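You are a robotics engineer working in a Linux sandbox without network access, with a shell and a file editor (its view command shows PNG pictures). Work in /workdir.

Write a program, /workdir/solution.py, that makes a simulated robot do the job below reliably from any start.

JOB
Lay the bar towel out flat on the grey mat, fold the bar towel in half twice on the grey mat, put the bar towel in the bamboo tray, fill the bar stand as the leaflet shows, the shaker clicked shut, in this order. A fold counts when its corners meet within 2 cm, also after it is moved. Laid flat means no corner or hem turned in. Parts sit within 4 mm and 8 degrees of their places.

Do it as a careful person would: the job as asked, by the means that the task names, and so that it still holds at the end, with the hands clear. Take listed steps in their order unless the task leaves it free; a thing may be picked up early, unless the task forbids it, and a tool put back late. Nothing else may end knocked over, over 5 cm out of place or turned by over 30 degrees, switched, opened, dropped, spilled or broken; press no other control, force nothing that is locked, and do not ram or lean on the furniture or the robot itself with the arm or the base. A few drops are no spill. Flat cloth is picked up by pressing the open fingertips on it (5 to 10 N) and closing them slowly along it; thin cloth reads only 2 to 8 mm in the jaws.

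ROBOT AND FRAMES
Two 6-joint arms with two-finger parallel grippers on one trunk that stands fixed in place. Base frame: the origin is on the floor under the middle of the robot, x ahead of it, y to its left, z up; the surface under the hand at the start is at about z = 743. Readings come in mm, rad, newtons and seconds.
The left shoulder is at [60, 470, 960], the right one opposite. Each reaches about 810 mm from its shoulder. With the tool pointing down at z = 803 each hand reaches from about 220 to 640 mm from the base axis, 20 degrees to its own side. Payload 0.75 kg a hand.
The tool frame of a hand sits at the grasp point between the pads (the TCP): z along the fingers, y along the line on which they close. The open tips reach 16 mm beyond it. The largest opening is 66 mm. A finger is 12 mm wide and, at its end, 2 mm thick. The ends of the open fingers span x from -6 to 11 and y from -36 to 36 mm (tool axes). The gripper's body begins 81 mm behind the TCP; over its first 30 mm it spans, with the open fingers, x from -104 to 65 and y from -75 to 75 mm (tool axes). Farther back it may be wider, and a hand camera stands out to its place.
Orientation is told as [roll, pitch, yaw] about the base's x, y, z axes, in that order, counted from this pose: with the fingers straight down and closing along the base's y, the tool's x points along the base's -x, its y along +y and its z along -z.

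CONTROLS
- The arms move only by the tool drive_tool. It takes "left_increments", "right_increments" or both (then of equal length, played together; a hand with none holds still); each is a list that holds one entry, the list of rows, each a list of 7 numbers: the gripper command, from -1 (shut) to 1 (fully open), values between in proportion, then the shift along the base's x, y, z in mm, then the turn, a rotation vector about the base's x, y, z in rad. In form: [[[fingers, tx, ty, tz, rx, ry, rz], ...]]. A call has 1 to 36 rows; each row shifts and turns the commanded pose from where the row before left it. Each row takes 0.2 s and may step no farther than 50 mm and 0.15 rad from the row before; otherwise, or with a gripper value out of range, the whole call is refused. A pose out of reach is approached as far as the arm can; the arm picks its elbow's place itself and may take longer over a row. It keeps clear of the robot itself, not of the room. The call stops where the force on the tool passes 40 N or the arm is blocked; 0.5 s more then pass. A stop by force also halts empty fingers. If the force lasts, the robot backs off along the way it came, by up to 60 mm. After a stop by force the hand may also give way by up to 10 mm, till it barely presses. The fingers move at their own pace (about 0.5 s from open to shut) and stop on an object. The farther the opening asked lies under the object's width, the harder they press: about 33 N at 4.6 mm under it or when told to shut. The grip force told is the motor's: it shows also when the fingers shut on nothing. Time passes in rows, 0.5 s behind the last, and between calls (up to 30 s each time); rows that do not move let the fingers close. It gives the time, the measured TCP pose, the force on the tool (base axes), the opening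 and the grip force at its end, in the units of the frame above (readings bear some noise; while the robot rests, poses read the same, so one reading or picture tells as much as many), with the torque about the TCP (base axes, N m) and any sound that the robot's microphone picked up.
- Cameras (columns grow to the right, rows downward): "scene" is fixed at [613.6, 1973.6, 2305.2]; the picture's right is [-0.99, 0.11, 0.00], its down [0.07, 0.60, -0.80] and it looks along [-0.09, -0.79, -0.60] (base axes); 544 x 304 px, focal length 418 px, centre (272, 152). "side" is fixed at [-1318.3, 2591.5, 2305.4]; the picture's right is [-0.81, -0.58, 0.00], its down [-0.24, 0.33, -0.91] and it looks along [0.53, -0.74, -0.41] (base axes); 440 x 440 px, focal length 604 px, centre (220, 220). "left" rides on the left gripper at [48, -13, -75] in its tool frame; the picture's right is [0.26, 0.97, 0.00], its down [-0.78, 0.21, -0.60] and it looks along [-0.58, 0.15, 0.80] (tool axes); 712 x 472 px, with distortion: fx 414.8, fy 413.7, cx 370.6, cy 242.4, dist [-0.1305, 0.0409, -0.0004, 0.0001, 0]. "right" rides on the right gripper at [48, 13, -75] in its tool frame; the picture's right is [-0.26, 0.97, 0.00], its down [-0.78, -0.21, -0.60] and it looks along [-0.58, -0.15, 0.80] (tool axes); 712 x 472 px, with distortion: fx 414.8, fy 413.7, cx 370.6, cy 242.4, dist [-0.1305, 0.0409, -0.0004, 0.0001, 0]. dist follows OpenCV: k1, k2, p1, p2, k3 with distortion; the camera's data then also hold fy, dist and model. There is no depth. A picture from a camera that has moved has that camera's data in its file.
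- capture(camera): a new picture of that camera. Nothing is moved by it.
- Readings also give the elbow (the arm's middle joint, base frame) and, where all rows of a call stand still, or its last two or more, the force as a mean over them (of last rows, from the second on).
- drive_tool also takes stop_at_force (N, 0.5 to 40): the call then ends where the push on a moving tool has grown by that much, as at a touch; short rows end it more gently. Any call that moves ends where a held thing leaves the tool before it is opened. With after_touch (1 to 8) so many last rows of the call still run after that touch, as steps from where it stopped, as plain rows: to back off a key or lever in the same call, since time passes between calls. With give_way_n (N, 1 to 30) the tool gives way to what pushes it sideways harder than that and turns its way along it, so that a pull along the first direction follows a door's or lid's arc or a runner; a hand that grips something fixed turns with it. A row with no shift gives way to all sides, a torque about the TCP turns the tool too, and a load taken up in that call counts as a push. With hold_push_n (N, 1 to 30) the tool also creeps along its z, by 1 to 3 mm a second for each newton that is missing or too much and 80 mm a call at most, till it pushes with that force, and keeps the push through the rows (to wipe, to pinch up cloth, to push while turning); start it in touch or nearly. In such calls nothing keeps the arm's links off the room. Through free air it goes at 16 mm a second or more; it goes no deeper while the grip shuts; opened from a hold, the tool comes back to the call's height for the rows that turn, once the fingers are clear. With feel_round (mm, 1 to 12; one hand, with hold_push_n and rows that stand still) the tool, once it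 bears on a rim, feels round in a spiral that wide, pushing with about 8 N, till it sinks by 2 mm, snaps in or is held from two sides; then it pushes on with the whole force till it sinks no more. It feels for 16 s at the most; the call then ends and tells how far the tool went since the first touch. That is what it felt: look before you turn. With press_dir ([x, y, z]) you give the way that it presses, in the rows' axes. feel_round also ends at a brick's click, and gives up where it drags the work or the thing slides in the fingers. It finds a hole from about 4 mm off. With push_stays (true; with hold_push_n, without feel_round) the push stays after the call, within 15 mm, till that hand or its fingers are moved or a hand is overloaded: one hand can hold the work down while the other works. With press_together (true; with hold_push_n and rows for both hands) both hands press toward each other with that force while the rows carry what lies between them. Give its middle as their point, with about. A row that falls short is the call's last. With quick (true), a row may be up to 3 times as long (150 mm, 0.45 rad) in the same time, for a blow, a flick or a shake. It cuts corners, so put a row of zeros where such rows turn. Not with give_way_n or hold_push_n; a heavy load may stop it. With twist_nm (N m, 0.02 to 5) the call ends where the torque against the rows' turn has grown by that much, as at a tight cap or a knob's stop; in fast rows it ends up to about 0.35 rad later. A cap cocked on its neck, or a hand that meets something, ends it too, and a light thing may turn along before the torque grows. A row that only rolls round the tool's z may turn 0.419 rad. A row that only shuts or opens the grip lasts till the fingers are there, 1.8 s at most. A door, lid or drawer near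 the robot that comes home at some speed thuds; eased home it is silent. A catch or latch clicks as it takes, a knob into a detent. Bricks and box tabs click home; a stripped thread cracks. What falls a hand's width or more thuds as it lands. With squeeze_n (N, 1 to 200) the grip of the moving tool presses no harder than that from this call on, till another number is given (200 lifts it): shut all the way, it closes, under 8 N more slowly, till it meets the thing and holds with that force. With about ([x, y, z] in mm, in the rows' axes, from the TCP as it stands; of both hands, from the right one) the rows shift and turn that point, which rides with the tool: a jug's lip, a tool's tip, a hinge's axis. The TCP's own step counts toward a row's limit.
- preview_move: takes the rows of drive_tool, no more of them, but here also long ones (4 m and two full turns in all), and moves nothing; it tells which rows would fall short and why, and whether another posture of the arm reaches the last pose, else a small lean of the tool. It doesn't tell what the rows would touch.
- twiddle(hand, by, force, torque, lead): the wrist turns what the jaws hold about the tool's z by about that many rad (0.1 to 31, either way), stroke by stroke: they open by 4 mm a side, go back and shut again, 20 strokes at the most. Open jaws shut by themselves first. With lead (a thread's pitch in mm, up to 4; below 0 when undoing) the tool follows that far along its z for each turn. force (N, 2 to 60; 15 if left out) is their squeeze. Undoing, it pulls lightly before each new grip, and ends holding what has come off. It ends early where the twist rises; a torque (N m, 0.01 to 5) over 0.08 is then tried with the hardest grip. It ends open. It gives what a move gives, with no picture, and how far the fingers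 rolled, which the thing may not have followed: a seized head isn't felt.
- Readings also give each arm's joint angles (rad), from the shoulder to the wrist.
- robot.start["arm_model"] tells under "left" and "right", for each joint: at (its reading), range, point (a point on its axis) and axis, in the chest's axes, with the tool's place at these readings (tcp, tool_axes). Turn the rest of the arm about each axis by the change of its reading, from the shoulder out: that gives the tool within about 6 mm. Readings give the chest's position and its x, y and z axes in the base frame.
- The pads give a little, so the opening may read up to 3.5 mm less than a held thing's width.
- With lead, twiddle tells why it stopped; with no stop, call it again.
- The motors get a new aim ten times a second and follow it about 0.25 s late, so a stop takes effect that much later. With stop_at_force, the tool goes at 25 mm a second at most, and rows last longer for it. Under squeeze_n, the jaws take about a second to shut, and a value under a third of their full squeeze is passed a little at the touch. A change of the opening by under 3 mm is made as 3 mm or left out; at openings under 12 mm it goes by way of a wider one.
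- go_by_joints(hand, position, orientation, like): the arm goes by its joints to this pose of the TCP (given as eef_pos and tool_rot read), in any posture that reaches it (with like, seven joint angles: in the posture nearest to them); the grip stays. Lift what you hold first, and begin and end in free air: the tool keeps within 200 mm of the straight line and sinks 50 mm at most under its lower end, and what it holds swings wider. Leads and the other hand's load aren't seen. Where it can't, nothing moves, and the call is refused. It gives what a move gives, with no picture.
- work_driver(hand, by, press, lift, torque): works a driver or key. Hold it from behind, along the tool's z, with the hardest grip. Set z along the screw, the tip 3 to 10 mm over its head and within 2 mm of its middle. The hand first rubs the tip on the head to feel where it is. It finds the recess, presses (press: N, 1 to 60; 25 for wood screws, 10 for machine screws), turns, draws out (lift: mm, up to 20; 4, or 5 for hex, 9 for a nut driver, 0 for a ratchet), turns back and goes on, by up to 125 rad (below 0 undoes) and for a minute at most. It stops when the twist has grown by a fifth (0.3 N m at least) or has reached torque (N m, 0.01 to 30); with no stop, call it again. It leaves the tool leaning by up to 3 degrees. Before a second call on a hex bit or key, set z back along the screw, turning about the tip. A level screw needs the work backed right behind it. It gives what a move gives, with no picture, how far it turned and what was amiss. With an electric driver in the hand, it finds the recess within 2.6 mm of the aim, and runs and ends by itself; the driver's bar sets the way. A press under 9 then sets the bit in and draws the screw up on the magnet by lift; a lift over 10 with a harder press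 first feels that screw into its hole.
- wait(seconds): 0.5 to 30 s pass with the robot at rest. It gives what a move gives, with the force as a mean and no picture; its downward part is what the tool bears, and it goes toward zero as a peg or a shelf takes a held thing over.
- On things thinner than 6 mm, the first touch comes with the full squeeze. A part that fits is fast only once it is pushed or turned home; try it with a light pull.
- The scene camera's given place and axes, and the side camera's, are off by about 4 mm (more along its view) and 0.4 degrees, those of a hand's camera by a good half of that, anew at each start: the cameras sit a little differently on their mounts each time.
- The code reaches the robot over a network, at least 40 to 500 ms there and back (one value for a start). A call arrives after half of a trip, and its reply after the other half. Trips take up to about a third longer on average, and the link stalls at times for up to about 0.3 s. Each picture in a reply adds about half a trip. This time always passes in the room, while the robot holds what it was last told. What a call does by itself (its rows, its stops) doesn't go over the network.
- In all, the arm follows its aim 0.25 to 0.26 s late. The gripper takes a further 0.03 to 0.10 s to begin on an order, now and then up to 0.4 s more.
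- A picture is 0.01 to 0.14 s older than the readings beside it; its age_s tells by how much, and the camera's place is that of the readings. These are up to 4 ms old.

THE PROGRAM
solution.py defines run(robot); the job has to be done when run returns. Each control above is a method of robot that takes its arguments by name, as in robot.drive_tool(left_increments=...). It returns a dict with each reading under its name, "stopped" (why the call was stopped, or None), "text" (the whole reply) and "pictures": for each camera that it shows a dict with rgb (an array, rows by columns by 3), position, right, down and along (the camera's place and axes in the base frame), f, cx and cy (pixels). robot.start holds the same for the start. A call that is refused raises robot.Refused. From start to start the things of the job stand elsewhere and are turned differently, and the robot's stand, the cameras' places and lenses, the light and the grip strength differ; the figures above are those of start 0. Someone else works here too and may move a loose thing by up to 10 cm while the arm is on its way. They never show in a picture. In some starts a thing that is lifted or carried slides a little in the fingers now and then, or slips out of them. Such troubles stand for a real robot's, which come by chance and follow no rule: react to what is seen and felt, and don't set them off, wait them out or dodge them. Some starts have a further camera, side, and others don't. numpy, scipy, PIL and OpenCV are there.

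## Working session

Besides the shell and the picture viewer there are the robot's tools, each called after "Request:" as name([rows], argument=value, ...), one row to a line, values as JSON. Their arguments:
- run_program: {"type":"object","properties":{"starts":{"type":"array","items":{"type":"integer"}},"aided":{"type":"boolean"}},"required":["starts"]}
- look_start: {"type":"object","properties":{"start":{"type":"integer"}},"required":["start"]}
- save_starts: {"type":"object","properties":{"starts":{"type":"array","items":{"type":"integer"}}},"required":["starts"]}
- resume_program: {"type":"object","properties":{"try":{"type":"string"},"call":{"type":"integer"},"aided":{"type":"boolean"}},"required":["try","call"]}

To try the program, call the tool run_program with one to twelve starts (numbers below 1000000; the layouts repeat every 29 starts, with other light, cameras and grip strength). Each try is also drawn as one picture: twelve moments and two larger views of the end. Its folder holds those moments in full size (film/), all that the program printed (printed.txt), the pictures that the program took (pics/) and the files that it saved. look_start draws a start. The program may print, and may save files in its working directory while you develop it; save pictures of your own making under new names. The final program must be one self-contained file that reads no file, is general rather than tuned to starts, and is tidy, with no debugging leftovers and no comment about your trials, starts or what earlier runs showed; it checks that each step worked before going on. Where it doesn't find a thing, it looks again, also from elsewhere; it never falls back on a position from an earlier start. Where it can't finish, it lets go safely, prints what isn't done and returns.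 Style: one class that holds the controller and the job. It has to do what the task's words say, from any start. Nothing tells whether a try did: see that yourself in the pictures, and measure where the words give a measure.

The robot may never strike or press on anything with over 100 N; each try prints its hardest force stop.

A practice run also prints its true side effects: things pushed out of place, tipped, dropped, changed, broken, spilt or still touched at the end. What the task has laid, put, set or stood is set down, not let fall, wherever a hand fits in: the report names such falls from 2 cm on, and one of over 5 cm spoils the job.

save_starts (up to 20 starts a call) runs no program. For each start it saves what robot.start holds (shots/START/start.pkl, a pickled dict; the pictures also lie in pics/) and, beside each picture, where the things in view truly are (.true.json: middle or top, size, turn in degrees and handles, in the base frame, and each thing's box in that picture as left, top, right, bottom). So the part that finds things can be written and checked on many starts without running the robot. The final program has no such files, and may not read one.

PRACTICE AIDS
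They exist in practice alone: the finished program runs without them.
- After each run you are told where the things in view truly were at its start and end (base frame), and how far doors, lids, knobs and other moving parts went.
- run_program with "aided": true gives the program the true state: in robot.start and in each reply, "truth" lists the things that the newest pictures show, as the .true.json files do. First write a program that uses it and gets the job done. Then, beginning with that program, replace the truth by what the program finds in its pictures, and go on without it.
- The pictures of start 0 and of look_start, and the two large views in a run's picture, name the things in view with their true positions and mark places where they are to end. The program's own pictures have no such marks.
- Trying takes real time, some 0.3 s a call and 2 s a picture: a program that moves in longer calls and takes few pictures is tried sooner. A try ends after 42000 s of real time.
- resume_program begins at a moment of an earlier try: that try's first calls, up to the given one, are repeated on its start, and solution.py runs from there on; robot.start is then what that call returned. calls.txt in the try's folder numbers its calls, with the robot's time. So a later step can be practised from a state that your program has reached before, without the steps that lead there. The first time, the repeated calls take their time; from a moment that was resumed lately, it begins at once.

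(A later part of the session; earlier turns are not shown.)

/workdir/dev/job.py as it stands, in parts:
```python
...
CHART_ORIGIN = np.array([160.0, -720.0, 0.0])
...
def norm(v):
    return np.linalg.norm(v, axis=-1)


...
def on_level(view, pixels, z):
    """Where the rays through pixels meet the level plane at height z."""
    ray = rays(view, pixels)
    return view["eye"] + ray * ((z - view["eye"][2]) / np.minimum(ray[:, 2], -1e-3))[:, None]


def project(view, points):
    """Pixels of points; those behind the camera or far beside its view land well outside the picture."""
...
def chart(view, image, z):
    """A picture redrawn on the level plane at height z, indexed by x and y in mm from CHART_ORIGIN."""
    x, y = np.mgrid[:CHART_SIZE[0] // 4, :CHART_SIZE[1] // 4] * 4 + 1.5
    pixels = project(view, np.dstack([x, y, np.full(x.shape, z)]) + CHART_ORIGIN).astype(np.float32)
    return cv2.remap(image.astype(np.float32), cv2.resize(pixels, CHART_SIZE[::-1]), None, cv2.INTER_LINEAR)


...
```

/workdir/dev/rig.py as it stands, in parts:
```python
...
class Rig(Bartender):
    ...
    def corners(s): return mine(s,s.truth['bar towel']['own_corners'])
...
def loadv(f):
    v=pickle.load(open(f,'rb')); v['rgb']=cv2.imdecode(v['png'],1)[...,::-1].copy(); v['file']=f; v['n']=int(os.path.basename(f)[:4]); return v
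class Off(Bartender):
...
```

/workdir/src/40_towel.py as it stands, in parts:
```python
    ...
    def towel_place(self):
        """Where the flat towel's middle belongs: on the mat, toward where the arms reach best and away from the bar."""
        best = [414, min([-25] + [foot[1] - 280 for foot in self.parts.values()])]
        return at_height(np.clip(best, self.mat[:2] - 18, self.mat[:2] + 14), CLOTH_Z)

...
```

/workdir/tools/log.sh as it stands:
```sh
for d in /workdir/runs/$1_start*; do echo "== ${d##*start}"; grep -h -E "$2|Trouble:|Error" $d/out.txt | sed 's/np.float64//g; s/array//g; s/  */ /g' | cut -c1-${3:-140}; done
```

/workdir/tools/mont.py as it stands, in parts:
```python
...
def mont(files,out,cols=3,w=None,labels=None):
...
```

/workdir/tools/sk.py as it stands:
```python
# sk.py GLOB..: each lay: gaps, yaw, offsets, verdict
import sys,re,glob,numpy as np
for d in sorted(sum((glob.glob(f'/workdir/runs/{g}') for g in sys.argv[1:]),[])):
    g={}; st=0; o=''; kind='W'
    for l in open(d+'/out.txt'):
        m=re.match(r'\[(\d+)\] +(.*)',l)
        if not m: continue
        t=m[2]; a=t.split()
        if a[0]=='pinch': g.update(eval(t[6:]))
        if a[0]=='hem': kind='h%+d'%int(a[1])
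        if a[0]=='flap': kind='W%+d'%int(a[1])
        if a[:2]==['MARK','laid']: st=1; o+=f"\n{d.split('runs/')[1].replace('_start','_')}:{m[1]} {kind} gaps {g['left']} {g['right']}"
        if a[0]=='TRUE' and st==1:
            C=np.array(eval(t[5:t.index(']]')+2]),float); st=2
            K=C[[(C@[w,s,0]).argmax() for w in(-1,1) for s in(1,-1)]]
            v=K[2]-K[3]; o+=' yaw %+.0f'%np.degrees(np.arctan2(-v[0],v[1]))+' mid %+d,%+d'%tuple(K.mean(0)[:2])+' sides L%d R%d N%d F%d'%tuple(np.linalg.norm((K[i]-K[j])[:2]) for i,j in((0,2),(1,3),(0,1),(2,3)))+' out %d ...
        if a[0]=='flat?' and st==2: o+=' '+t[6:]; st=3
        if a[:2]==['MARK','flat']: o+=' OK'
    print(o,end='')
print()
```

Request:
run_program(starts=[58,59,61,62,67,68,70,71,72,73], aided=true)

```text
start 58: the program ran to its end; ended at 952 s after 531 calls; force stops 0; side effects: none; picture: runs/081_start58/film.png
truly, at the start (base frame, mm): bar towel middle [674.0, -397.0, 763.0], its own corners [[721.0, -451.0, 752.0], [776.0, -385.0, 743.0], [745.0, -347.0, 758.0], [612.0, -490.0, 741.0]], 19% lying open; grey mat top [456.0, -30.0, 743.0], turned -90.0 degrees; towel tray top [392.0, -413.0, 746.0], turned -86.0 degrees; bamboo bar stand middle [597.0, 416.0, 755.0], turned 65.0 degrees; gold shaker tin middle [389.0, 514.0, 790.0], turned -4.0 degrees; gold jigger middle [357.0, 265.0, 777.0], turned -46.0 degrees; small bitters bottle middle [382.0, 429.0, 785.0], turned 95.0 degrees; wooden muddler middle [327.0, 443.0, 802.0], turned -121.0 degrees; gold strainer dome middle [447.0, 260.0, 764.0], turned -162.0 degrees; gold shaker cap middle [418.0, 361.0, 751.0], turned 12.0 degrees; bamboo tray middle [392.0, -413.0, 751.0], turned -86.0 degrees
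truly, at the end (base frame, mm): bar towel middle [380.0, -410.0, 750.0], its own corners [[433.0, -321.0, 753.0], [433.0, -319.0, 751.0], [434.0, -309.0, 749.0], [435.0, -308.0, 747.0]], 26% lying open; grey mat top [456.0, -30.0, 743.0], turned -90.0 degrees; towel tray top [392.0, -413.0, 746.0], turned -86.0 degrees; bamboo bar stand middle [596.0, 416.0, 755.0], turned 65.0 degrees; gold shaker tin middle [566.0, 349.0, 798.0], turned -23.0 degrees; gold jigger middle [593.0, 408.0, 785.0], turned -126.0 degrees; small bitters bottle middle [615.0, 456.0, 793.0], turned 65.0 degrees; wooden muddler middle [634.0, 498.0, 810.0], turned -72.0 degrees; gold strainer dome middle [566.0, 349.0, 865.0], turned -141.0 degrees; gold shaker cap middle [566.0, 349.0, 887.0], turned -27.0 degrees; bamboo tray middle [392.0, -413.0, 751.0], turned -86.0 degrees

start 59: the program ran to its end; ended at 758 s after 472 calls; force stops 0; side effects: none; picture: runs/081_start59/film.png
truly, at the start (base frame, mm): bar towel middle [650.0, -393.0, 761.0], its own corners [[687.0, -448.0, 741.0], [747.0, -376.0, 745.0], [728.0, -349.0, 749.0], [567.0, -476.0, 741.0]], 19% lying open; grey mat top [456.0, -30.0, 743.0], turned -90.0 degrees; towel tray top [389.0, -443.0, 746.0], turned -94.0 degrees; bamboo bar stand middle [540.0, 317.0, 755.0], turned -4.0 degrees; gold shaker tin middle [551.0, 453.0, 790.0], turned -63.0 degrees; gold jigger middle [271.0, 284.0, 777.0], turned -27.0 degrees; small bitters bottle middle [371.0, 284.0, 785.0], turned 106.0 degrees; wooden muddler middle [351.0, 413.0, 802.0], turned -104.0 degrees; gold strainer dome middle [380.0, 490.0, 764.0], turned -163.0 degrees; gold shaker cap middle [298.0, 353.0, 751.0], turned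 153.0 degrees; bamboo tray middle [389.0, -443.0, 751.0], turned -94.0 degrees
truly, at the end (base frame, mm): bar towel middle [387.0, -443.0, 750.0], its own corners [[452.0, -354.0, 751.0], [452.0, -354.0, 749.0], [454.0, -356.0, 753.0], [453.0, -356.0, 752.0]], 25% lying open; grey mat top [456.0, -30.0, 743.0], turned -90.0 degrees; towel tray top [389.0, -444.0, 746.0], turned -93.0 degrees; bamboo bar stand middle [540.0, 317.0, 755.0], turned -4.0 degrees; gold shaker tin middle [468.0, 322.0, 798.0], turned -79.0 degrees; gold jigger middle [534.0, 317.0, 785.0], turned -135.0 degrees; small bitters bottle middle [585.0, 313.0, 793.0], turned -10.0 degrees; wooden muddler middle [630.0, 310.0, 810.0], turned -105.0 degrees; gold strainer dome middle [468.0, 322.0, 865.0], turned -103.0 degrees; gold shaker cap middle [468.0, 322.0, 887.0], turned -148.0 degrees; bamboo tray middle [389.0, -444.0, 751.0], turned -93.0 degrees

start 61: the program ran to its end; ended at 784 s after 414 calls; force stops 0; side effects: none; picture: runs/081_start61/film.png
truly, at the start (base frame, mm): bar towel middle [665.0, -371.0, 761.0], its own corners [[697.0, -425.0, 742.0], [770.0, -352.0, 757.0], [742.0, -324.0, 757.0], [605.0, -469.0, 741.0]], 20% lying open; grey mat top [456.0, -30.0, 743.0], turned -90.0 degrees; towel tray top [378.0, -436.0, 746.0], turned -92.0 degrees; bamboo bar stand middle [557.0, 428.0, 755.0], turned -5.0 degrees; gold shaker tin middle [366.0, 462.0, 790.0], turned -98.0 degrees; gold jigger middle [291.0, 447.0, 777.0], turned -27.0 degrees; small bitters bottle middle [355.0, 279.0, 785.0], turned -124.0 degrees; wooden muddler middle [297.0, 386.0, 802.0], turned -73.0 degrees; gold strainer dome middle [438.0, 319.0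, 764.0], turned -104.0 degrees; gold shaker cap middle [544.0, 309.0, 751.0], turned 163.0 degrees; bamboo tray middle [378.0, -436.0, 751.0], turned -92.0 degrees
truly, at the end (base frame, mm): bar towel middle [387.0, -441.0, 749.0], its own corners [[456.0, -354.0, 748.0], [454.0, -354.0, 747.0], [459.0, -358.0, 751.0], [461.0, -357.0, 749.0]], 26% lying open; grey mat top [456.0, -30.0, 743.0], turned -90.0 degrees; towel tray top [378.0, -439.0, 746.0], turned -92.0 degrees; bamboo bar stand middle [557.0, 428.0, 755.0], turned -5.0 degrees; gold shaker tin middle [484.0, 434.0, 798.0], turned -101.0 degrees; gold jigger middle [550.0, 428.0, 785.0], turned -126.0 degrees; small bitters bottle middle [601.0, 424.0, 793.0], turned -6.0 degrees; wooden muddler middle [646.0, 419.0, 810.0], turned -63.0 degrees; gold strainer dome middle [484.0, 434.0, 865.0], turned -129.0 degrees; gold shaker cap middle [484.0, 434.0, 887.0], turned -160.0 degrees; bamboo tray middle [378.0, -439.0, 751.0], turned -92.0 degrees

start 62: the program ran to its end; ended at 1095 s after 650 calls; force stops 0; side effects: none; picture: runs/081_start62/film.png
truly, at the start (base frame, mm): bar towel middle [574.0, -377.0, 762.0], its own corners [[602.0, -438.0, 741.0], [679.0, -386.0, 752.0], [619.0, -339.0, 783.0], [503.0, -465.0, 741.0]], 20% lying open; grey mat top [406.0, 20.0, 743.0], turned -90.0 degrees; towel tray top [351.0, -410.0, 746.0], turned -87.0 degrees; bamboo bar stand middle [532.0, 439.0, 755.0], turned -79.0 degrees; gold shaker tin middle [321.0, 516.0, 790.0], turned 97.0 degrees; gold jigger middle [304.0, 293.0, 777.0], turned -1.0 degrees; small bitters bottle middle [261.0, 349.0, 785.0], turned -117.0 degrees; wooden muddler middle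 [323.0, 364.0, 802.0], turned -93.0 degrees; gold strainer dome middle [423.0, 384.0, 764.0], turned 87.0 degrees; gold shaker cap middle [534.0, 273.0, 751.0], turned 31.0 degrees; bamboo tray middle [351.0, -410.0, 751.0], turned -87.0 degrees
truly, at the end (base frame, mm): bar towel middle [425.0, -197.0, 756.0], its own corners [[468.0, -14.0, 772.0], [499.0, -22.0, 755.0], [367.0, -311.0, 741.0], [357.0, -320.0, 741.0]], 32% lying open; grey mat top [406.0, 20.0, 743.0], turned -90.0 degrees; towel tray top [352.0, -517.0, 746.0], turned -90.0 degrees; bamboo bar stand middle [532.0, 439.0, 755.0], turned -79.0 degrees; gold shaker tin middle [519.0, 512.0, 798.0], turned 87.0 degrees; gold jigger middle [531.0, 446.0, 785.0], turned 172.0 degrees; small bitters bottle middle [541.0, 395.0, 793.0], turned -79.0 degrees; wooden muddler middle [549.0, 350.0, 810.0], turned -153.0 degrees; gold strainer dome middle [519.0, 512.0, 865.0], turned 126.0 degrees; gold shaker cap middle [519.0, 512.0, 887.0], turned 105.0 degrees; bamboo tray middle [352.0, -517.0, 751.0], turned -90.0 degrees

start 67: the program ran to its end; ended at 1283 s after 745 calls; force stops 0; side effects: none; picture: runs/081_start67/film.png
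truly, at the start (base frame, mm): bar towel middle [655.0, -443.0, 762.0], its own corners [[687.0, -516.0, 741.0], [755.0, -463.0, 749.0], [722.0, -380.0, 741.0], [576.0, -517.0, 741.0]], 20% lying open; grey mat top [456.0, -30.0, 743.0], turned -90.0 degrees; towel tray top [390.0, -433.0, 746.0], turned -93.0 degrees; bamboo bar stand middle [623.0, 327.0, 755.0], turned -71.0 degrees; gold shaker tin middle [477.0, 483.0, 790.0], turned 171.0 degrees; gold jigger middle [407.0, 300.0, 777.0], turned -139.0 degrees; small bitters bottle middle [298.0, 330.0, 785.0], turned -141.0 degrees; wooden muddler middle [306.0, 410.0, 802.0], turned -61.0 degrees; gold strainer dome middle [427.0, 388.0, 764.0], turned 90.0 degrees; gold shaker cap middle [484.0, 257.0, 751.0], turned 93.0 degrees; bamboo tray middle [390.0, -433.0, 751.0], turned -93.0 degrees
truly, at the end (base frame, mm): bar towel middle [388.0, -435.0, 750.0], its own corners [[451.0, -339.0, 756.0], [452.0, -338.0, 753.0], [451.0, -355.0, 752.0], [447.0, -352.0, 751.0]], 26% lying open; grey mat top [456.0, -30.0, 743.0], turned -90.0 degrees; towel tray top [390.0, -439.0, 746.0], turned -92.0 degrees; bamboo bar stand middle [623.0, 327.0, 755.0], turned -71.0 degrees; gold shaker tin middle [601.0, 397.0, 798.0], turned 161.0 degrees; gold jigger middle [621.0, 333.0, 785.0], turned -7.0 degrees; small bitters bottle middle [639.0, 285.0, 793.0], turned -68.0 degrees; wooden muddler middle [652.0, 242.0, 810.0], turned -91.0 degrees; gold strainer dome middle [601.0, 397.0, 865.0], turned 91.0 degrees; gold shaker cap middle [601.0, 397.0, 887.0], turned 35.0 degrees; bamboo tray middle [390.0, -439.0, 751.0], turned -92.0 degrees

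start 68: the program ran to its end; ended at 1439 s after 826 calls; force stops 0; side effects: none; picture: runs/081_start68/film.png
truly, at the start (base frame, mm): bar towel middle [662.0, -362.0, 759.0], its own corners [[685.0, -411.0, 743.0], [769.0, -362.0, 745.0], [746.0, -364.0, 790.0], [574.0, -445.0, 741.0]], 21% lying open; grey mat top [456.0, -30.0, 743.0], turned -90.0 degrees; towel tray top [392.0, -456.0, 746.0], turned -84.0 degrees; bamboo bar stand middle [593.0, 341.0, 755.0], turned -101.0 degrees; gold shaker tin middle [478.0, 426.0, 790.0], turned -110.0 degrees; gold jigger middle [294.0, 503.0, 777.0], turned 93.0 degrees; small bitters bottle middle [360.0, 346.0, 785.0], turned 105.0 degrees; wooden muddler middle [344.0, 284.0, 802.0], turned -74.0 degrees; gold strainer dome middle [440.0, 265.0, 764.0], turned 35.0 degrees; gold shaker cap middle [333.0, 210.0, 751.0], turned 11.0 degrees; bamboo tray middle [392.0, -456.0, 751.0], turned -84.0 degrees
truly, at the end (base frame, mm): bar towel middle [390.0, -195.0, 759.0], its own corners [[423.0, -283.0, 741.0], [422.0, -317.0, 758.0], [368.0, -31.0, 783.0], [298.0, -41.0, 760.0]], 34% lying open; grey mat top [456.0, -30.0, 743.0], turned -90.0 degrees; towel tray top [397.0, -457.0, 746.0], turned -84.0 degrees; bamboo bar stand middle [593.0, 341.0, 755.0], turned -101.0 degrees; gold shaker tin middle [609.0, 414.0, 798.0], turned -110.0 degrees; gold jigger middle [595.0, 349.0, 785.0], turned 152.0 degrees; small bitters bottle middle [585.0, 298.0, 793.0], turned -102.0 degrees; wooden muddler middle [577.0, 253.0, 810.0], turned -134.0 degrees; gold strainer dome middle [609.0, 414.0, 865.0], turned 86.0 degrees; gold shaker cap middle [609.0, 414.0, 887.0], turned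 -37.0 degrees; bamboo tray middle [397.0, -457.0, 751.0], turned -84.0 degrees

start 70: the program ran to its end; ended at 1365 s after 789 calls; force stops 0; side effects: none; picture: runs/081_start70/film.png
truly, at the start (base frame, mm): bar towel middle [618.0, -342.0, 762.0], its own corners [[626.0, -412.0, 741.0], [721.0, -370.0, 745.0], [711.0, -289.0, 757.0], [519.0, -365.0, 741.0]], 18% lying open; grey mat top [406.0, 20.0, 743.0], turned -90.0 degrees; towel tray top [343.0, -411.0, 746.0], turned -89.0 degrees; bamboo bar stand middle [589.0, 363.0, 755.0], turned -87.0 degrees; gold shaker tin middle [474.0, 308.0, 790.0], turned -176.0 degrees; gold jigger middle [275.0, 578.0, 777.0], turned 95.0 degrees; small bitters bottle middle [359.0, 334.0, 785.0], turned 52.0 degrees; wooden muddler middle [289.0, 446.0, 802.0], turned -124.0 degrees; gold strainer dome middle [389.0, 466.0, 764.0], turned 32.0 degrees; gold shaker cap middle [304.0, 512.0, 751.0], turned -111.0 degrees; bamboo tray middle [343.0, -411.0, 751.0], turned -89.0 degrees
truly, at the end (base frame, mm): bar towel middle [386.0, -3.0, 745.0], its own corners [[511.0, -193.0, 752.0], [258.0, -157.0, 776.0], [264.0, 185.0, 745.0], [529.0, 171.0, 753.0]], 97% lying open; grey mat top [406.0, 20.0, 743.0], turned -90.0 degrees; towel tray top [343.0, -411.0, 746.0], turned -89.0 degrees; bamboo bar stand middle [590.0, 363.0, 755.0], turned -87.0 degrees; gold shaker tin middle [586.0, 437.0, 798.0], turned -163.0 degrees; gold jigger middle [591.0, 372.0, 785.0], turned 162.0 degrees; small bitters bottle middle [593.0, 320.0, 793.0], turned -87.0 degrees; wooden muddler middle [593.0, 274.0, 810.0], turned -175.0 degrees; gold strainer dome middle [586.0, 437.0, 865.0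], turned 23.0 degrees; gold shaker cap middle [586.0, 437.0, 887.0], turned -47.0 degrees; bamboo tray middle [343.0, -411.0, 751.0], turned -89.0 degrees

start 71: the program ran to its end; ended at 1042 s after 594 calls; force stops 0; side effects: none; picture: runs/081_start71/film.png
truly, at the start (base frame, mm): bar towel middle [665.0, -334.0, 757.0], its own corners [[665.0, -408.0, 741.0], [767.0, -387.0, 762.0], [779.0, -312.0, 741.0], [558.0, -383.0, 741.0]], 22% lying open; grey mat top [456.0, 20.0, 743.0], turned -90.0 degrees; towel tray top [392.0, -389.0, 746.0], turned -89.0 degrees; bamboo bar stand middle [582.0, 377.0, 755.0], turned 119.0 degrees; gold shaker tin middle [398.0, 517.0, 790.0], turned -94.0 degrees; gold jigger middle [259.0, 232.0, 777.0], turned 132.0 degrees; small bitters bottle middle [332.0, 388.0, 785.0], turned -63.0 degrees; wooden muddler middle [344.0, 451.0, 802.0], turned -79.0 degrees; gold strainer dome middle [404.0, 315.0, 764.0], turned 91.0 degrees; gold shaker cap middle [319.0, 321.0, 751.0], turned 10.0 degrees; bamboo tray middle [392.0, -389.0, 751.0], turned -89.0 degrees
truly, at the end (base frame, mm): bar towel middle [391.0, -386.0, 750.0], its own corners [[454.0, -294.0, 747.0], [455.0, -296.0, 748.0], [453.0, -293.0, 753.0], [454.0, -308.0, 756.0]], 27% lying open; grey mat top [456.0, 20.0, 743.0], turned -90.0 degrees; towel tray top [392.0, -389.0, 746.0], turned -89.0 degrees; bamboo bar stand middle [583.0, 377.0, 755.0], turned 119.0 degrees; gold shaker tin middle [620.0, 312.0, 798.0], turned -145.0 degrees; gold jigger middle [587.0, 370.0, 785.0], turned 121.0 degrees; small bitters bottle middle [562.0, 416.0, 793.0], turned 119.0 degrees; wooden muddler middle [539.0, 455.0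, 810.0], turned -140.0 degrees; gold strainer dome middle [620.0, 312.0, 865.0], turned 61.0 degrees; gold shaker cap middle [620.0, 312.0, 887.0], turned -110.0 degrees; bamboo tray middle [392.0, -389.0, 751.0], turned -89.0 degrees

start 72: the program ran to its end; ended at 646 s after 409 calls; force stops 0; side effects: none; picture: runs/081_start72/film.png
truly, at the start (base frame, mm): bar towel middle [628.0, -347.0, 762.0], its own corners [[639.0, -411.0, 741.0], [727.0, -353.0, 750.0], [697.0, -271.0, 741.0], [576.0, -418.0, 741.0]], 19% lying open; grey mat top [456.0, -30.0, 743.0], turned -90.0 degrees; towel tray top [386.0, -458.0, 746.0], turned -92.0 degrees; bamboo bar stand middle [602.0, 329.0, 755.0], turned 58.0 degrees; gold shaker tin middle [352.0, 472.0, 790.0], turned 76.0 degrees; gold jigger middle [411.0, 286.0, 777.0], turned -90.0 degrees; small bitters bottle middle [337.0, 249.0, 785.0], turned -60.0 degrees; wooden muddler middle [358.0, 394.0, 802.0], turned -81.0 degrees; gold strainer dome middle [453.0, 393.0, 764.0], turned 74.0 degrees; gold shaker cap middle [294.0, 359.0, 751.0], turned 117.0 degrees
truly, at the end (base frame, mm): bar towel middle [387.0, -455.0, 750.0], its own corners [[450.0, -365.0, 747.0], [449.0, -366.0, 748.0], [453.0, -360.0, 750.0], [455.0, -380.0, 754.0]], 27% lying open; grey mat top [456.0, -30.0, 743.0], turned -90.0 degrees; towel tray top [386.0, -458.0, 746.0], turned -92.0 degrees; bamboo bar stand middle [603.0, 329.0, 755.0], turned 58.0 degrees; gold shaker tin middle [565.0, 267.0, 798.0], turned -5.0 degrees; gold jigger middle [599.0, 322.0, 785.0], turned -157.0 degrees; small bitters bottle middle [627.0, 366.0, 793.0], turned 57.0 degrees; wooden muddler middle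 [650.0, 405.0, 810.0], turned -60.0 degrees; gold strainer dome middle [565.0, 267.0, 865.0], turned 104.0 degrees; gold shaker cap middle [565.0, 267.0, 887.0], turned 113.0 degrees; bamboo tray middle [386.0, -458.0, 751.0], turned -92.0 degrees

start 73: the program ran to its end; ended at 1040 s after 574 calls; force stops 0; side effects: none; picture: runs/081_start73/film.png
truly, at the start (base frame, mm): bar towel middle [577.0, -488.0, 761.0], its own corners [[611.0, -560.0, 741.0], [681.0, -503.0, 741.0], [658.0, -450.0, 742.0], [511.0, -578.0, 741.0]], 20% lying open; grey mat top [406.0, -80.0, 743.0], turned -90.0 degrees; towel tray top [356.0, -472.0, 746.0], turned -91.0 degrees; bamboo bar stand middle [551.0, 321.0, 755.0], turned -87.0 degrees; gold shaker tin middle [409.0, 382.0, 790.0], turned -158.0 degrees; gold jigger middle [336.0, 318.0, 777.0], turned 172.0 degrees; small bitters bottle middle [276.0, 428.0, 785.0], turned -103.0 degrees; wooden muddler middle [407.0, 236.0, 802.0], turned -87.0 degrees; gold strainer dome middle [340.0, 218.0, 764.0], turned 91.0 degrees; bamboo tray middle [356.0, -472.0, 751.0], turned -91.0 degrees
truly, at the end (base frame, mm): bar towel middle [495.0, -129.0, 752.0], its own corners [[504.0, -275.0, 745.0], [541.0, -331.0, 742.0], [338.0, -46.0, 747.0], [478.0, 66.0, 744.0]], 48% lying open; grey mat top [406.0, -80.0, 743.0], turned -90.0 degrees; towel tray top [357.0, -473.0, 746.0], turned -91.0 degrees; bamboo bar stand middle [551.0, 321.0, 755.0], turned -87.0 degrees; gold shaker tin middle [548.0, 395.0, 798.0], turned -157.0 degrees; gold jigger middle [551.0, 329.0, 785.0], turned -55.0 degrees; small bitters bottle middle [554.0, 276.0, 793.0], turned -87.0 degrees; wooden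 muddler middle [556.0, 231.0, 810.0], turned -137.0 degrees; gold strainer dome middle [548.0, 395.0, 865.0], turned 70.0 degrees; gold shaker cap middle [548.0, 395.0, 887.0], turned -23.0 degrees; bamboo tray middle [357.0, -473.0, 751.0], turned -91.0 degrees
```

```bash
cd /workdir; python3 tools/sk.py '081_*'; python3 tools/f2.py '081_*'; grep -c Trouble runs/081_*/out.txt
```

```text
081_58:221 W+1 gaps 1.9 1.9 yaw +0 mid -14,+2 sides L275 R275 N375 F374 out -17,-30 open 1.0 [82, 77, 81, 85] 2.0 OK
081_59:154 W+1 gaps 2.2 1.5 yaw +1 mid -19,+4 sides L275 R269 N369 F374 out -9,-27 open 0.99 [84, 83, 84, 84] 5.0 OK
081_61:109 W+1 gaps 1.6 1.9 yaw +1 mid -15,+6 sides L276 R276 N374 F379 out -14,-23 open 1.0 [86, 82, 83, 80] 2.0 OK
081_62:109 W+1 gaps 1.9 1.7 yaw +1 mid +10,-14 sides L274 R265 N368 F377 out -21,-19 open 0.99 [70, 81, 83, 81] 5.0 OK
081_67:109 W+1 gaps 1.2 2.1 yaw +3 mid -21,+13 sides L272 R276 N372 F376 out -4,-13 open 0.99 [85, 79, 83, 85] 4.0 OK
081_67:412 W+1 gaps 2.1 1.8 yaw -1 mid -27,+10 sides L276 R269 N374 F362 out -5,-25 open 1.0 [85, 87, 86, 55] 13.0 OK
081_68:287 W-1 gaps 1.8 1.8 yaw +0 mid -24,-20 sides L274 R271 N371 F362 out -7,-13 open 0.97 [83, 70, 81, 80] 9.0 OK
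081_70:194 W+1 gaps 2.1 1.8 yaw -1 mid -6,-24 sides L274 R276 N373 F375 out -21,-3 open 1.0 [77, 81, 83, 85] 2.0 OK
081_70:482 h+1 gaps 1.8 2.3 yaw -2 mid -6,-11 sides L220 R173 N313 F324 out -47,-42 open 0.77 [8, 29, 87, 30] 44.0
081_70:512 h+1 gaps 2.1 2.3 yaw -3 mid -15,-19 sides L265 R255 N342 F364 out -23,-7 open 0.97 [74, -57, 82, 83] 22.0
081_71:283 W-1 gaps 2.2 2.0 yaw -4 mid -25,-24 sides L275 R268 N370 F372 out 0,0 open 0.99 [74, 88, 85, 76] 5.0 OK
081_72:110 W-1 gaps 2.0 2.0 yaw -1 mid -20,-5 sides L274 R275 N370 F374 out -8,-21 open 1.0 [81, 86, 80, 83] 6.0 OK
081_73:109 W+1 gaps 2.6 1.9 yaw +1 mid +9,+1 sides L274 R275 N372 F374 out -20,-30 open 0.99 [85, 83, 83, 82] 3.0 OK
runs/081_start58/out.txt:3
runs/081_start59/out.txt:2
runs/081_start61/out.txt:0
runs/081_start62/out.txt:10
runs/081_start67/out.txt:10
runs/081_start68/out.txt:16
runs/081_start70/out.txt:13
runs/081_start71/out.txt:4
runs/081_start72/out.txt:0
runs/081_start73/out.txt:6Traceback (most recent call last):
  File "/workdir/tools/f2.py", line 21, in <module>
    if a[0]=='held': key='held'; o.append('(%d %d %s)'%(float(a[1]),float(a[2]),a[3]))
                                                        ~~~~~^^^^^^
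ValueError: could not convert string to float: '['
```

```bash
cd /workdir && for s in 58 59 61 62 67 68 70 71 72 73; do echo "== $s"; grep -e Trouble -e FAILED -e Traceback -e 'short' runs/081_start$s/out.txt | sed 's/Trouble//; s/the //g' | cut -c1-70 | tr '\n' ' '; echo; done
```

```text
== 58
[99] : towel is not in left hand [143] : trailing towel does not end in an open corner [169] : trailing towel does not end in an open corner [269] short [9, 1] [288] short [14, 6] 
== 59
[83] : trailing towel does not end in an open corner [103] : towel is not in right hand [202] short [10, -1] [221] short [4, -1] 
== 61
[157] short [11, 5] [176] short [3, 1] 
== 62
[157] short [10, 4] [176]  (towel): corners of folded towel do not meet [203] : trailing towel does not end in an open corner [236] : trailing towel does not end in an open corner [262] : trailing towel does not end in an open corner [288] : trailing towel does not end in an open corner [314] : trailing towel does not end in an open corner [342] : trailing towel does not end in an open corner [368] : trailing towel does not end in an open corner [394] : trailing towel does not end in an open corner [404]  (towel): towel does not lie flat [410] TOWEL FAILED towel does not lie flat 
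== 67
[157] short [18, 3] [176] short [23, 13] [176]  (towel): top layer of folded towel falls short [203] : trailing towel does not end in an open corner [230] : trailing towel does not end in an open corner [256] : trailing towel does not end in an open corner [282] : trailing towel does not end in an open corner [308] : trailing towel does not end in an open corner [334] : trailing towel does not end in an open corner [360] : trailing towel does not end in an open corner [460] short [26, -3] [479] short [22, 8] [479]  (towel): top layer of folded towel falls short [485] TOWEL FAILED top layer of folded towel falls short [542] : fingers missed dome None [441.  387.4 791.7] 
== 68
[90] : trailing towel does not end in an open corner [116] : trailing towel does not end in an open corner [142] : trailing towel does not end in an open corner [168] : trailing towel does not end in an open corner [194] : trailing towel does not end in an open corner [227] : trailing towel does not end in an open corner [337] short [24, -1] [356] short [24, 10] [356]  (towel): top layer of folded towel falls short [383] : trailing towel does not end in an open corner [409] : trailing towel does not end in an open corner [435] : trailing towel does not end in an open corner [462] : trailing towel does not end in an open corner [489] : trailing towel does not end in an open corner [515] : trailing towel does not end in an open corner [548] : trailing towel does not end in an open corner [574] : trailing towel does not end in an open corner [584]  (towel): towel does not lie flat [590] TOWEL FAILED towel does not lie flat 
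== 70
[83] : trailing towel does not end in an open corner [109] : trailing towel does not end in an open corner [135] : trailing towel does not end in an open corner [230]  (towel): corners of folded towel do not meet [272] : right hand does not get hold of a corner [298] : trailing towel does not end in an open corner [331] : trailing towel does not end in an open corner [357] : trailing towel does not end in an open corner [378] : towel is not in right hand [420] : right hand does not get hold of a corner [456] : towel's edge is not where it should be [523]  (towel): towel does not lie flat [529] TOWEL FAILED towel does not lie flat [550] : fingers missed tin None [482.  308.7 839.8] 
== 71
[105] : corner of towel's upper flap is hidden [149] : towel is not in left hand [202] : left hand cannot get at towel [231] : left hand does not get hold of a corner [331] short [14, -4] [350] short [14, 5] 
== 72
[158] short [4, -5] [177] short [2, -6] 
== 73
[157] short [19, 6] [176] short [21, 10] [176]  (towel): top layer of folded towel falls short [208] : trailing towel does not end in an open corner [234] : trailing towel does not end in an open corner [260] : trailing towel does not end in an open corner [300] : corner of towel's upper flap is hidden [303]  (towel): left hand cannot reach [525.  72. 793.] [306] TOWEL FAILED left hand cannot reach [525.  72. 793.] 
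```

```bash
cd /workdir && sed -i "s/if a\[0\]=='held': key/if a[0]=='held' and a[1]!='[' and a[1][0]!='[' and len(a)==4: key/" tools/f2.py; python3 tools/f2.py '081_*'; sed -n '/MARK cal/,/^\[23[0-9]\]/p' runs/081_start68/out.txt | cut -c1-150
```

```text
081_58:232 f1 L+2,-2 R+1,-3 (67 39 2.2) held L+0,-3 R-1,-2 f2 +1,-3 d9 tray -2,-12 d14 DONE
081_59:165 f1 L+0,-1 R-4,-1 (65 36 2.2) held L+1,-2 R-2,+1 f2 +0,+0 d5 tray +2,-2 d5 DONE
081_61:120 f1 L+7,-3 R-1,-2 (67 40 2.2) held L+4,-4 R+3,-3 f2 +6,-2 d10 tray +5,-4 d8 DONE
081_62:120 f1 L+3,+1 R+1,-2 (64 37 1.9) held L+1,+0 R+8,+0 f2 +4,+10 d14 tray +4,-2 d12 FAIL the corners of the folded towel d FAIL the towel does not lie flat
081_67:120 f1 L+1,+3 R+1,+2 (66 42 2.1) held L+0,+1 R-1,+1 f2 +1,-6 d10 tray +0,-19 d20 FAIL the top layer of the folded towel 
081_67:423 f1 L+2,-2 R-9,+13 (65 39 2.1) held L+0,-3 R-2,+16 f2 -6,-6 d17 tray -2,-15 d17 FAIL the top layer of the folded towel
081_68:298 f1 L+5,-2 R-11,+26 (69 40 2.2) held L+4,-3 R-7,+18 f2 -2,-24 d41 tray -8,-34 d51 FAIL the top layer of the folded towel FAIL the towel does not lie flat
081_70:205 f1 L+1,-2 R+1,-3 FAIL the corners of the folded towel d FAIL the towel does not lie flat
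081_71:294 f1 L+3,-6 R-2,-5 (67 37 2.2) held L+3,-7 R+9,-4 f2 -1,+0 d12 tray -1,-6 d17 DONE
081_72:121 f1 L+2,-8 R+0,-10 (67 36 2.2) held L+2,-8 R+4,-6 f2 +6,+3 d15 tray +4,-4 d20 DONE
081_73:120 f1 L+9,-3 R-3,-1 (63 45 2.2) held L+6,-4 R-2,+2 f2 +10,-9 d20 tray +2,-15 d18 FAIL the top layer of the folded towel FAIL the left hand cannot reach [525. 
[64] MARK cal t 85.1
[67] RECT [191. 137.] 36.0
[67]    TRUE [[230, -380, 0], [314, -331, 2], [291, -333, 47], [119, -415, -2]] 0.21 798.0 
[72] any corner 0.83
[77] pinch {'right': 3.2}
[83] end len 394.38 score -0.05 40
[83]    TRUE [[-67, -8, 1], [19, 68, 1], [5, -123, 9], [-53, -328, 112]] 0.38 855.0 
[90] end len 327.73 score -0.2 40
[90]    TRUE [[-19, -16, 25], [-96, 10, 13], [-72, -133, 17], [-74, -317, 109]] 0.32 854.0 
[90] Trouble: the trailing towel does not end in an open corner
[100] RECT [132. 352.] 46.0
[100]    TRUE [[-19, -18, 27], [-97, 9, 13], [-70, -133, 17], [-49, -363, 15]] 0.36 787.0 
[105] any corner 0.64
[110] pinch {'right': 3.2}
[116] end len 172.78 score 0.56 60
[116]    TRUE [[-42, -161, 1], [-104, -181, 1], [-53, -310, 95], [26, -142, 2]] 0.18 857.0 
[116] Trouble: the trailing towel does not end in an open corner
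[126] RECT [133. 236.] 71.0
[126]    TRUE [[-42, -161, 1], [-105, -181, 1], [-58, -321, 40], [27, -143, 3]] 0.21 814.0 
[131] any corner 0.41
[136] pinch {'right': 4.9}
[142] end len 201.37 score 0.21 45
[142]    TRUE [[-59, -251, 0], [-135, -252, 19], [-123, -298, 21], [13, -137, 1]] 0.19 867.0 
[142] Trouble: the trailing towel does not end in an open corner
[152] RECT [148. 258.] 76.0
[152]    TRUE [[-59, -251, 0], [-142, -261, -2], [-125, -297, 20], [13, -137, 1]] 0.25 808.0 
[157] any corner 0.39
[162] pinch {'right': 3.8}
[168] end len 247.79 score 0.3 75
[168]    TRUE [[-19, -80, 1], [-92, -243, -2], [-89, -249, 47], [-26, -111, 1]] 0.24 861.0 
[168] Trouble: the trailing towel does not end in an open corner
[178] RECT [148. 281.] 81.0
[178]    TRUE [[-19, -80, 1], [-97, -245, 5], [-98, -235, 19], [-26, -111, 1]] 0.27 807.0 
[183] any corner 0.53
[188] pinch {'right': 0.8}
[194] end len 123.52 score 0.18 40
[194]    TRUE [[-138, -232, 4], [-27, -327, 46], [-44, -370, 86], [-65, -199, 18]] 0.17 896.0 
[194] Trouble: the trailing towel does not end in an open corner
[204] RECT [134. 239.] 34.0
[204]    TRUE [[-142, -231, 4], [-27, -371, 9], [-46, -370, 15], [-61, -201, 17]] 0.2 822.0 
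[209] any corner 0.38
[214] pinch {'right': 2.9}
[220] end len 350.02 score 0.02 45
[220]    TRUE [[-35, -39, 5], [-21, 25, 1], [-103, -137, 5], [-58, -323, 125]] 0.3 868.0 
[227] end len 287.43 score -0.41 40
[227]    TRUE [[9, -75, 2], [71, 47, 15], [-52, -126, 7], [-76, -308, 125]] 0.37 868.0 
[227] Trouble: the trailing towel does not end in an open corner
[237] RECT [132. 410.] 93.0
```

```bash
cd /workdir && cat > tools/ends.py <<'E'
# ends.py KEY cols GLOB.. : charts at log lines starting with KEY
import sys; sys.path[:0]=['/workdir/dev','/workdir/tools']
from rig import *; from mont import mont
ims=[];L=[]
cond=os.environ.get('IF','True')
for d in sorted(sum((glob.glob('/workdir/runs/'+g) for g in sys.argv[3:]),[])):
    b=Off(sorted(glob.glob('/workdir/runs/*_start'+d.split('start')[1]+'/state_*_cal.pkl'))[-1])
    for l in open(d+'/out.txt'):
        m=re.match(r'\[(\d+)\] ('+sys.argv[1]+')(.*)',l)
        if not m: continue
        n=int(m[1]); a=m[3].split()
        if not eval(cond): continue
        v=loadv(sorted(f for f in glob.glob(d+'/v/*') if int(os.path.basename(f)[:4])<=n)[-1]); b.truth=v['truth']
        c=np.dstack([chart(v,v['rgb'][...,k],746) for k in (2,1,0)]).astype(np.uint8)
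        o=np.array([int(b.towel_place()[0])-35-150,-400,0])-CHART_ORIGIN.astype(int)
        im=c[o[0]:o[0]+300,o[1]:o[1]+540].copy()
        for p in on_level(v,project(v,b.corners()),746)-CHART_ORIGIN-o: cv2.circle(im,(int(p[1]),int(p[0])),5,(0,0,255),-1)
        ims.append(im); L.append(d.split('start')[1]+':%d '%n+' '.join(x for x in a if x!='score')[:20])
print(len(ims)); k=int(sys.argv[2]); mont(ims[:36],'/workdir/view/a.jpg',k,1800//k,L[:36])
E
IF="float(a[0])>335" python3 tools/ends.py 'end len' 5 '081_*'
```

```text
40
```

View /workdir/view/a.jpg

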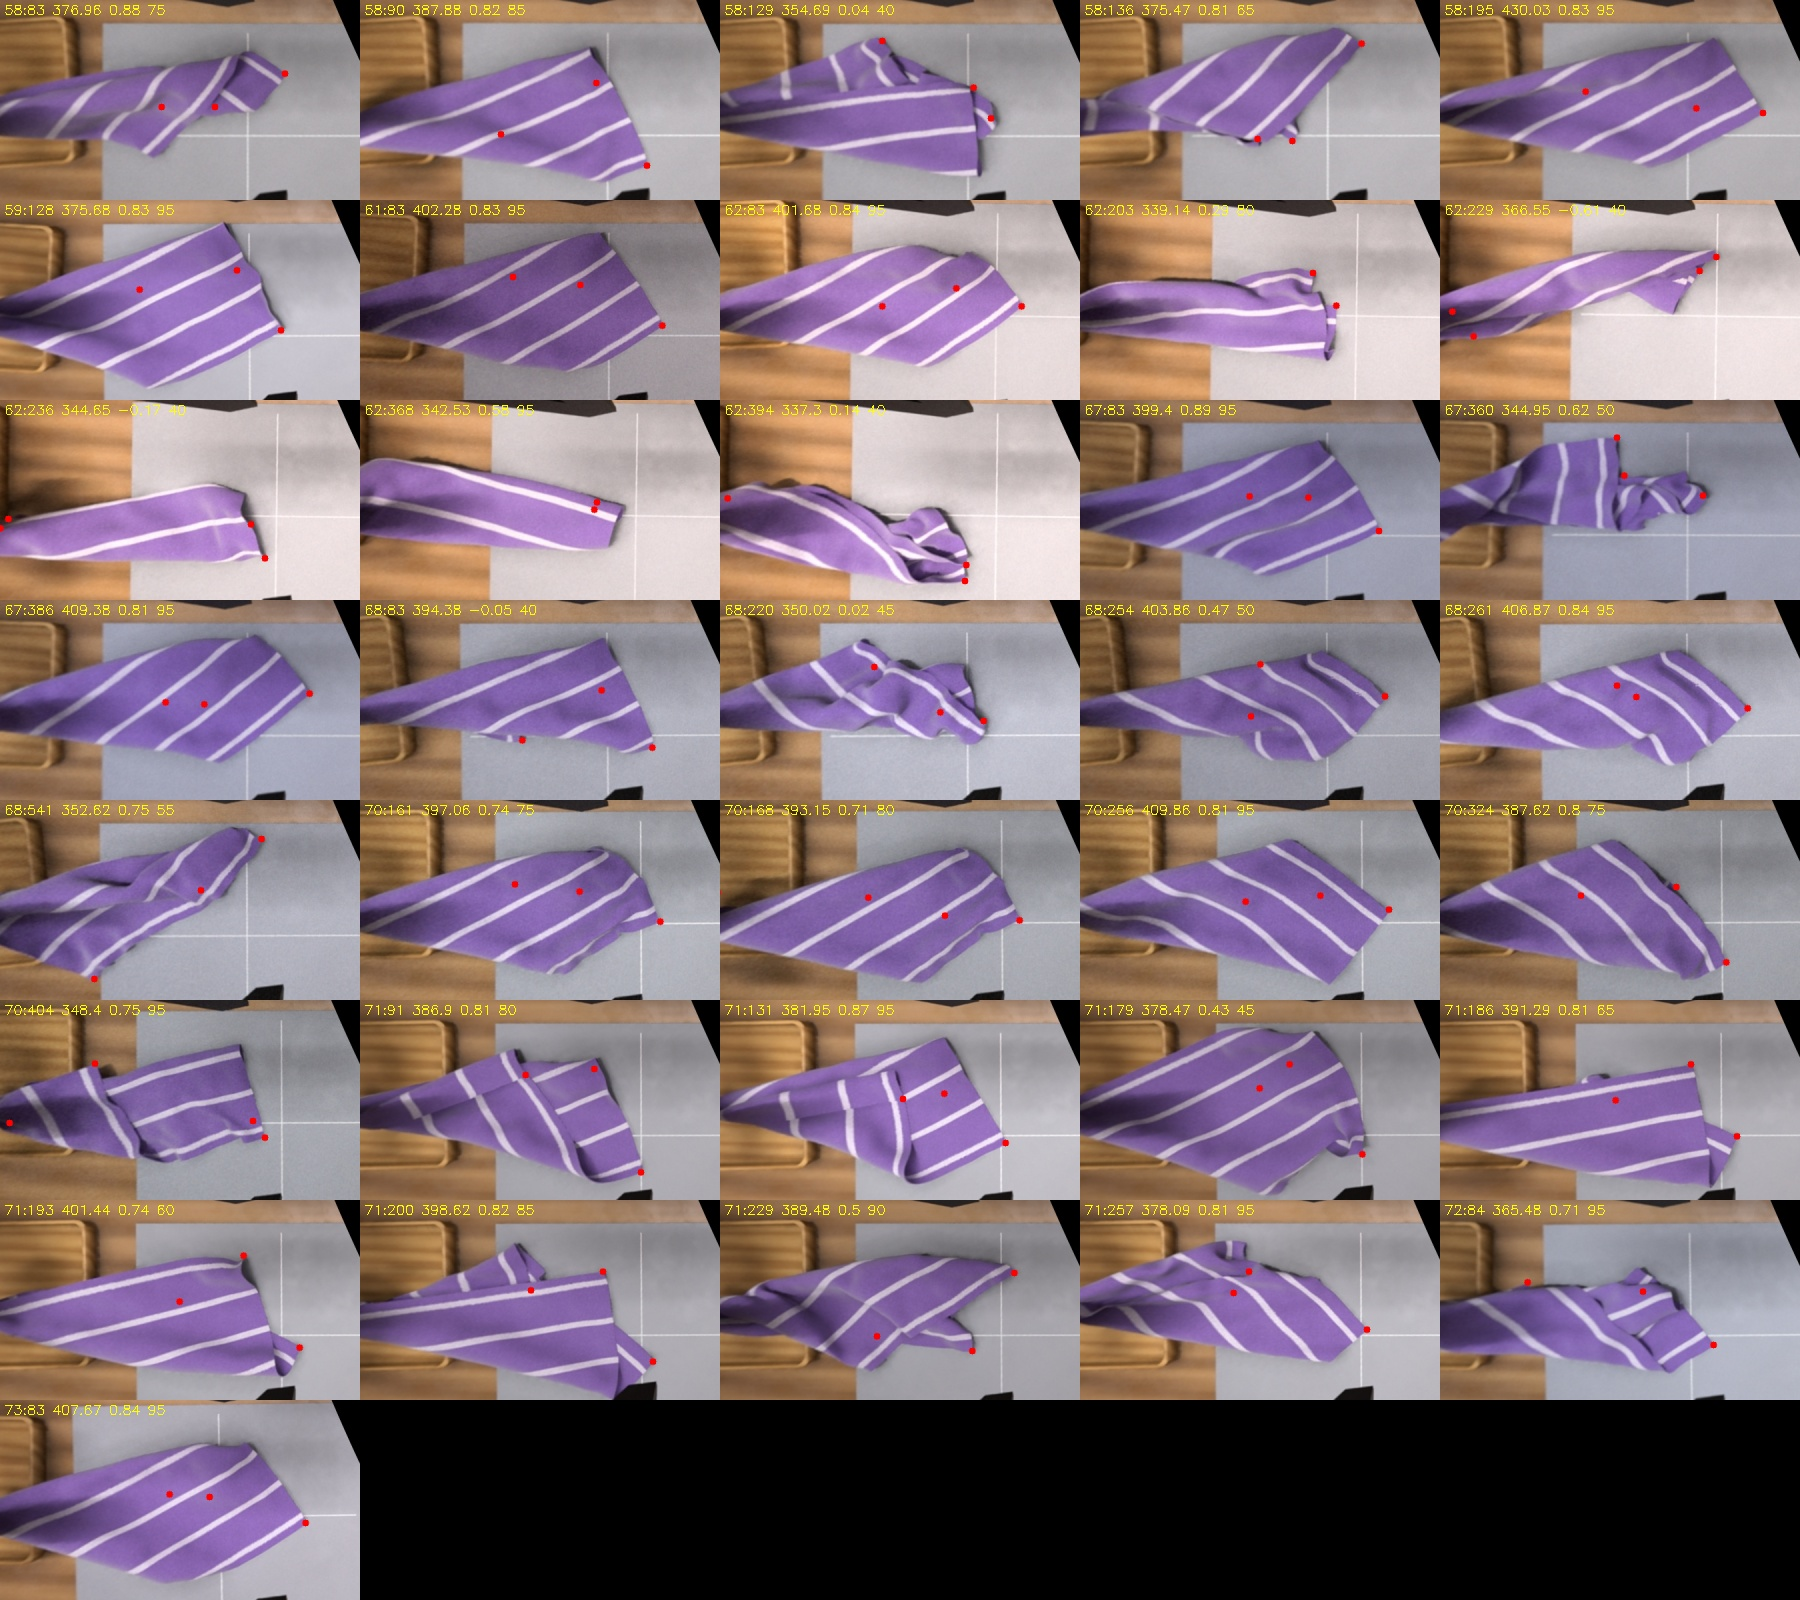

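```bash
cd /workdir && IF="float(a[0])<335" python3 tools/ends.py 'end len' 6 '081_*'; python3 - <<'E'
import sys; sys.path[:0]=['/workdir/dev']
from rig import *
for s in (62,67,68,61):
  last=None
  for f in sorted(glob.glob(f'runs/081_start{s}/v/*')):
    t=pickle.load(open(f,'rb'))['truth'].get('towel tray')
    if t:
        p=np.array(t['top'])
        if last is not None and norm(p-last)>1.5: print(s,f[-14:],p-last)
        last=p
E
sed -n '/^15[89] /,/^17[0-3] /p' runs/081_start62/moves.txt | cut -c1-200
```

```text
33
62 0172_right.pkl [   1. -107.    0.]
67 /0149_left.pkl [ 0. -4.  0.]
68 /0329_left.pkl [-1. -4.  0.]
68 /0462_left.pkl [4. 1. 0.]
68 /0515_left.pkl [0. 2. 0.]
61 /0149_left.pkl [ 0. -3.  0.]
158 drive_tool {} t 272.9 real 1 ('l', 7, [332.0, 339.3, 1008.5], [3.7, -1.7, 1.3], 65.8)  
159 drive_tool {} t 276.9 real 2 ('r', 17, [247.1, -274.2, 1109.0], [2.5, 1.7, 2.6], 65.5)  
161 drive_tool {} t 281.8 real 3 ('r', 15, [301.5, -208.2, 926.4], [1.2, 0.5, 1.6], 65.5)  
163 drive_tool {} t 284.6 real 2 ('r', 10, [383.8, -161.3, 842.4], [-0.2, -0.2, 0.9], 40.6)  
164 drive_tool {} t 285.6 real 1 ('r', 2, [381.3, -165.6, 781.7], [1.2, 0.1, 1.6], 40.6)  
165 drive_tool {} t 286.4 real 1 ('r', 1, [382.5, -164.1, 771.2], [-3.1, -1.6, 1.1], 40.6)  
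166 drive_tool {'hold_push_n': 5.5, 'press_dir': [0, 0, -1]} t 290.2 real 22 ('r', 16, [384.1, -137.6, 764.1], [-2.7, -4.7, 2.6], 7.4)  
167 drive_tool {} t 291.2 real 15 ('r', 2, [377.9, -138.4, 779.5], [-0.2, -0.7, -2.3], 3.8)  
168 drive_tool {} t 297.7 real 40 ('r', 29, [361.1, -474.7, 767.3], [1.5, 2.8, 5.8], 3.1)  
169 drive_tool {} t 299.1 real 9 ('r', 4, [360.3, -486.6, 767.7], [4.1, 3.2, 9.2], 36.2)  
170 drive_tool {} t 300.5 real 6 ('r', 4, [351.0, -490.5, 817.6], [-0.4, 0.4, -2.5], 36.2)  
```

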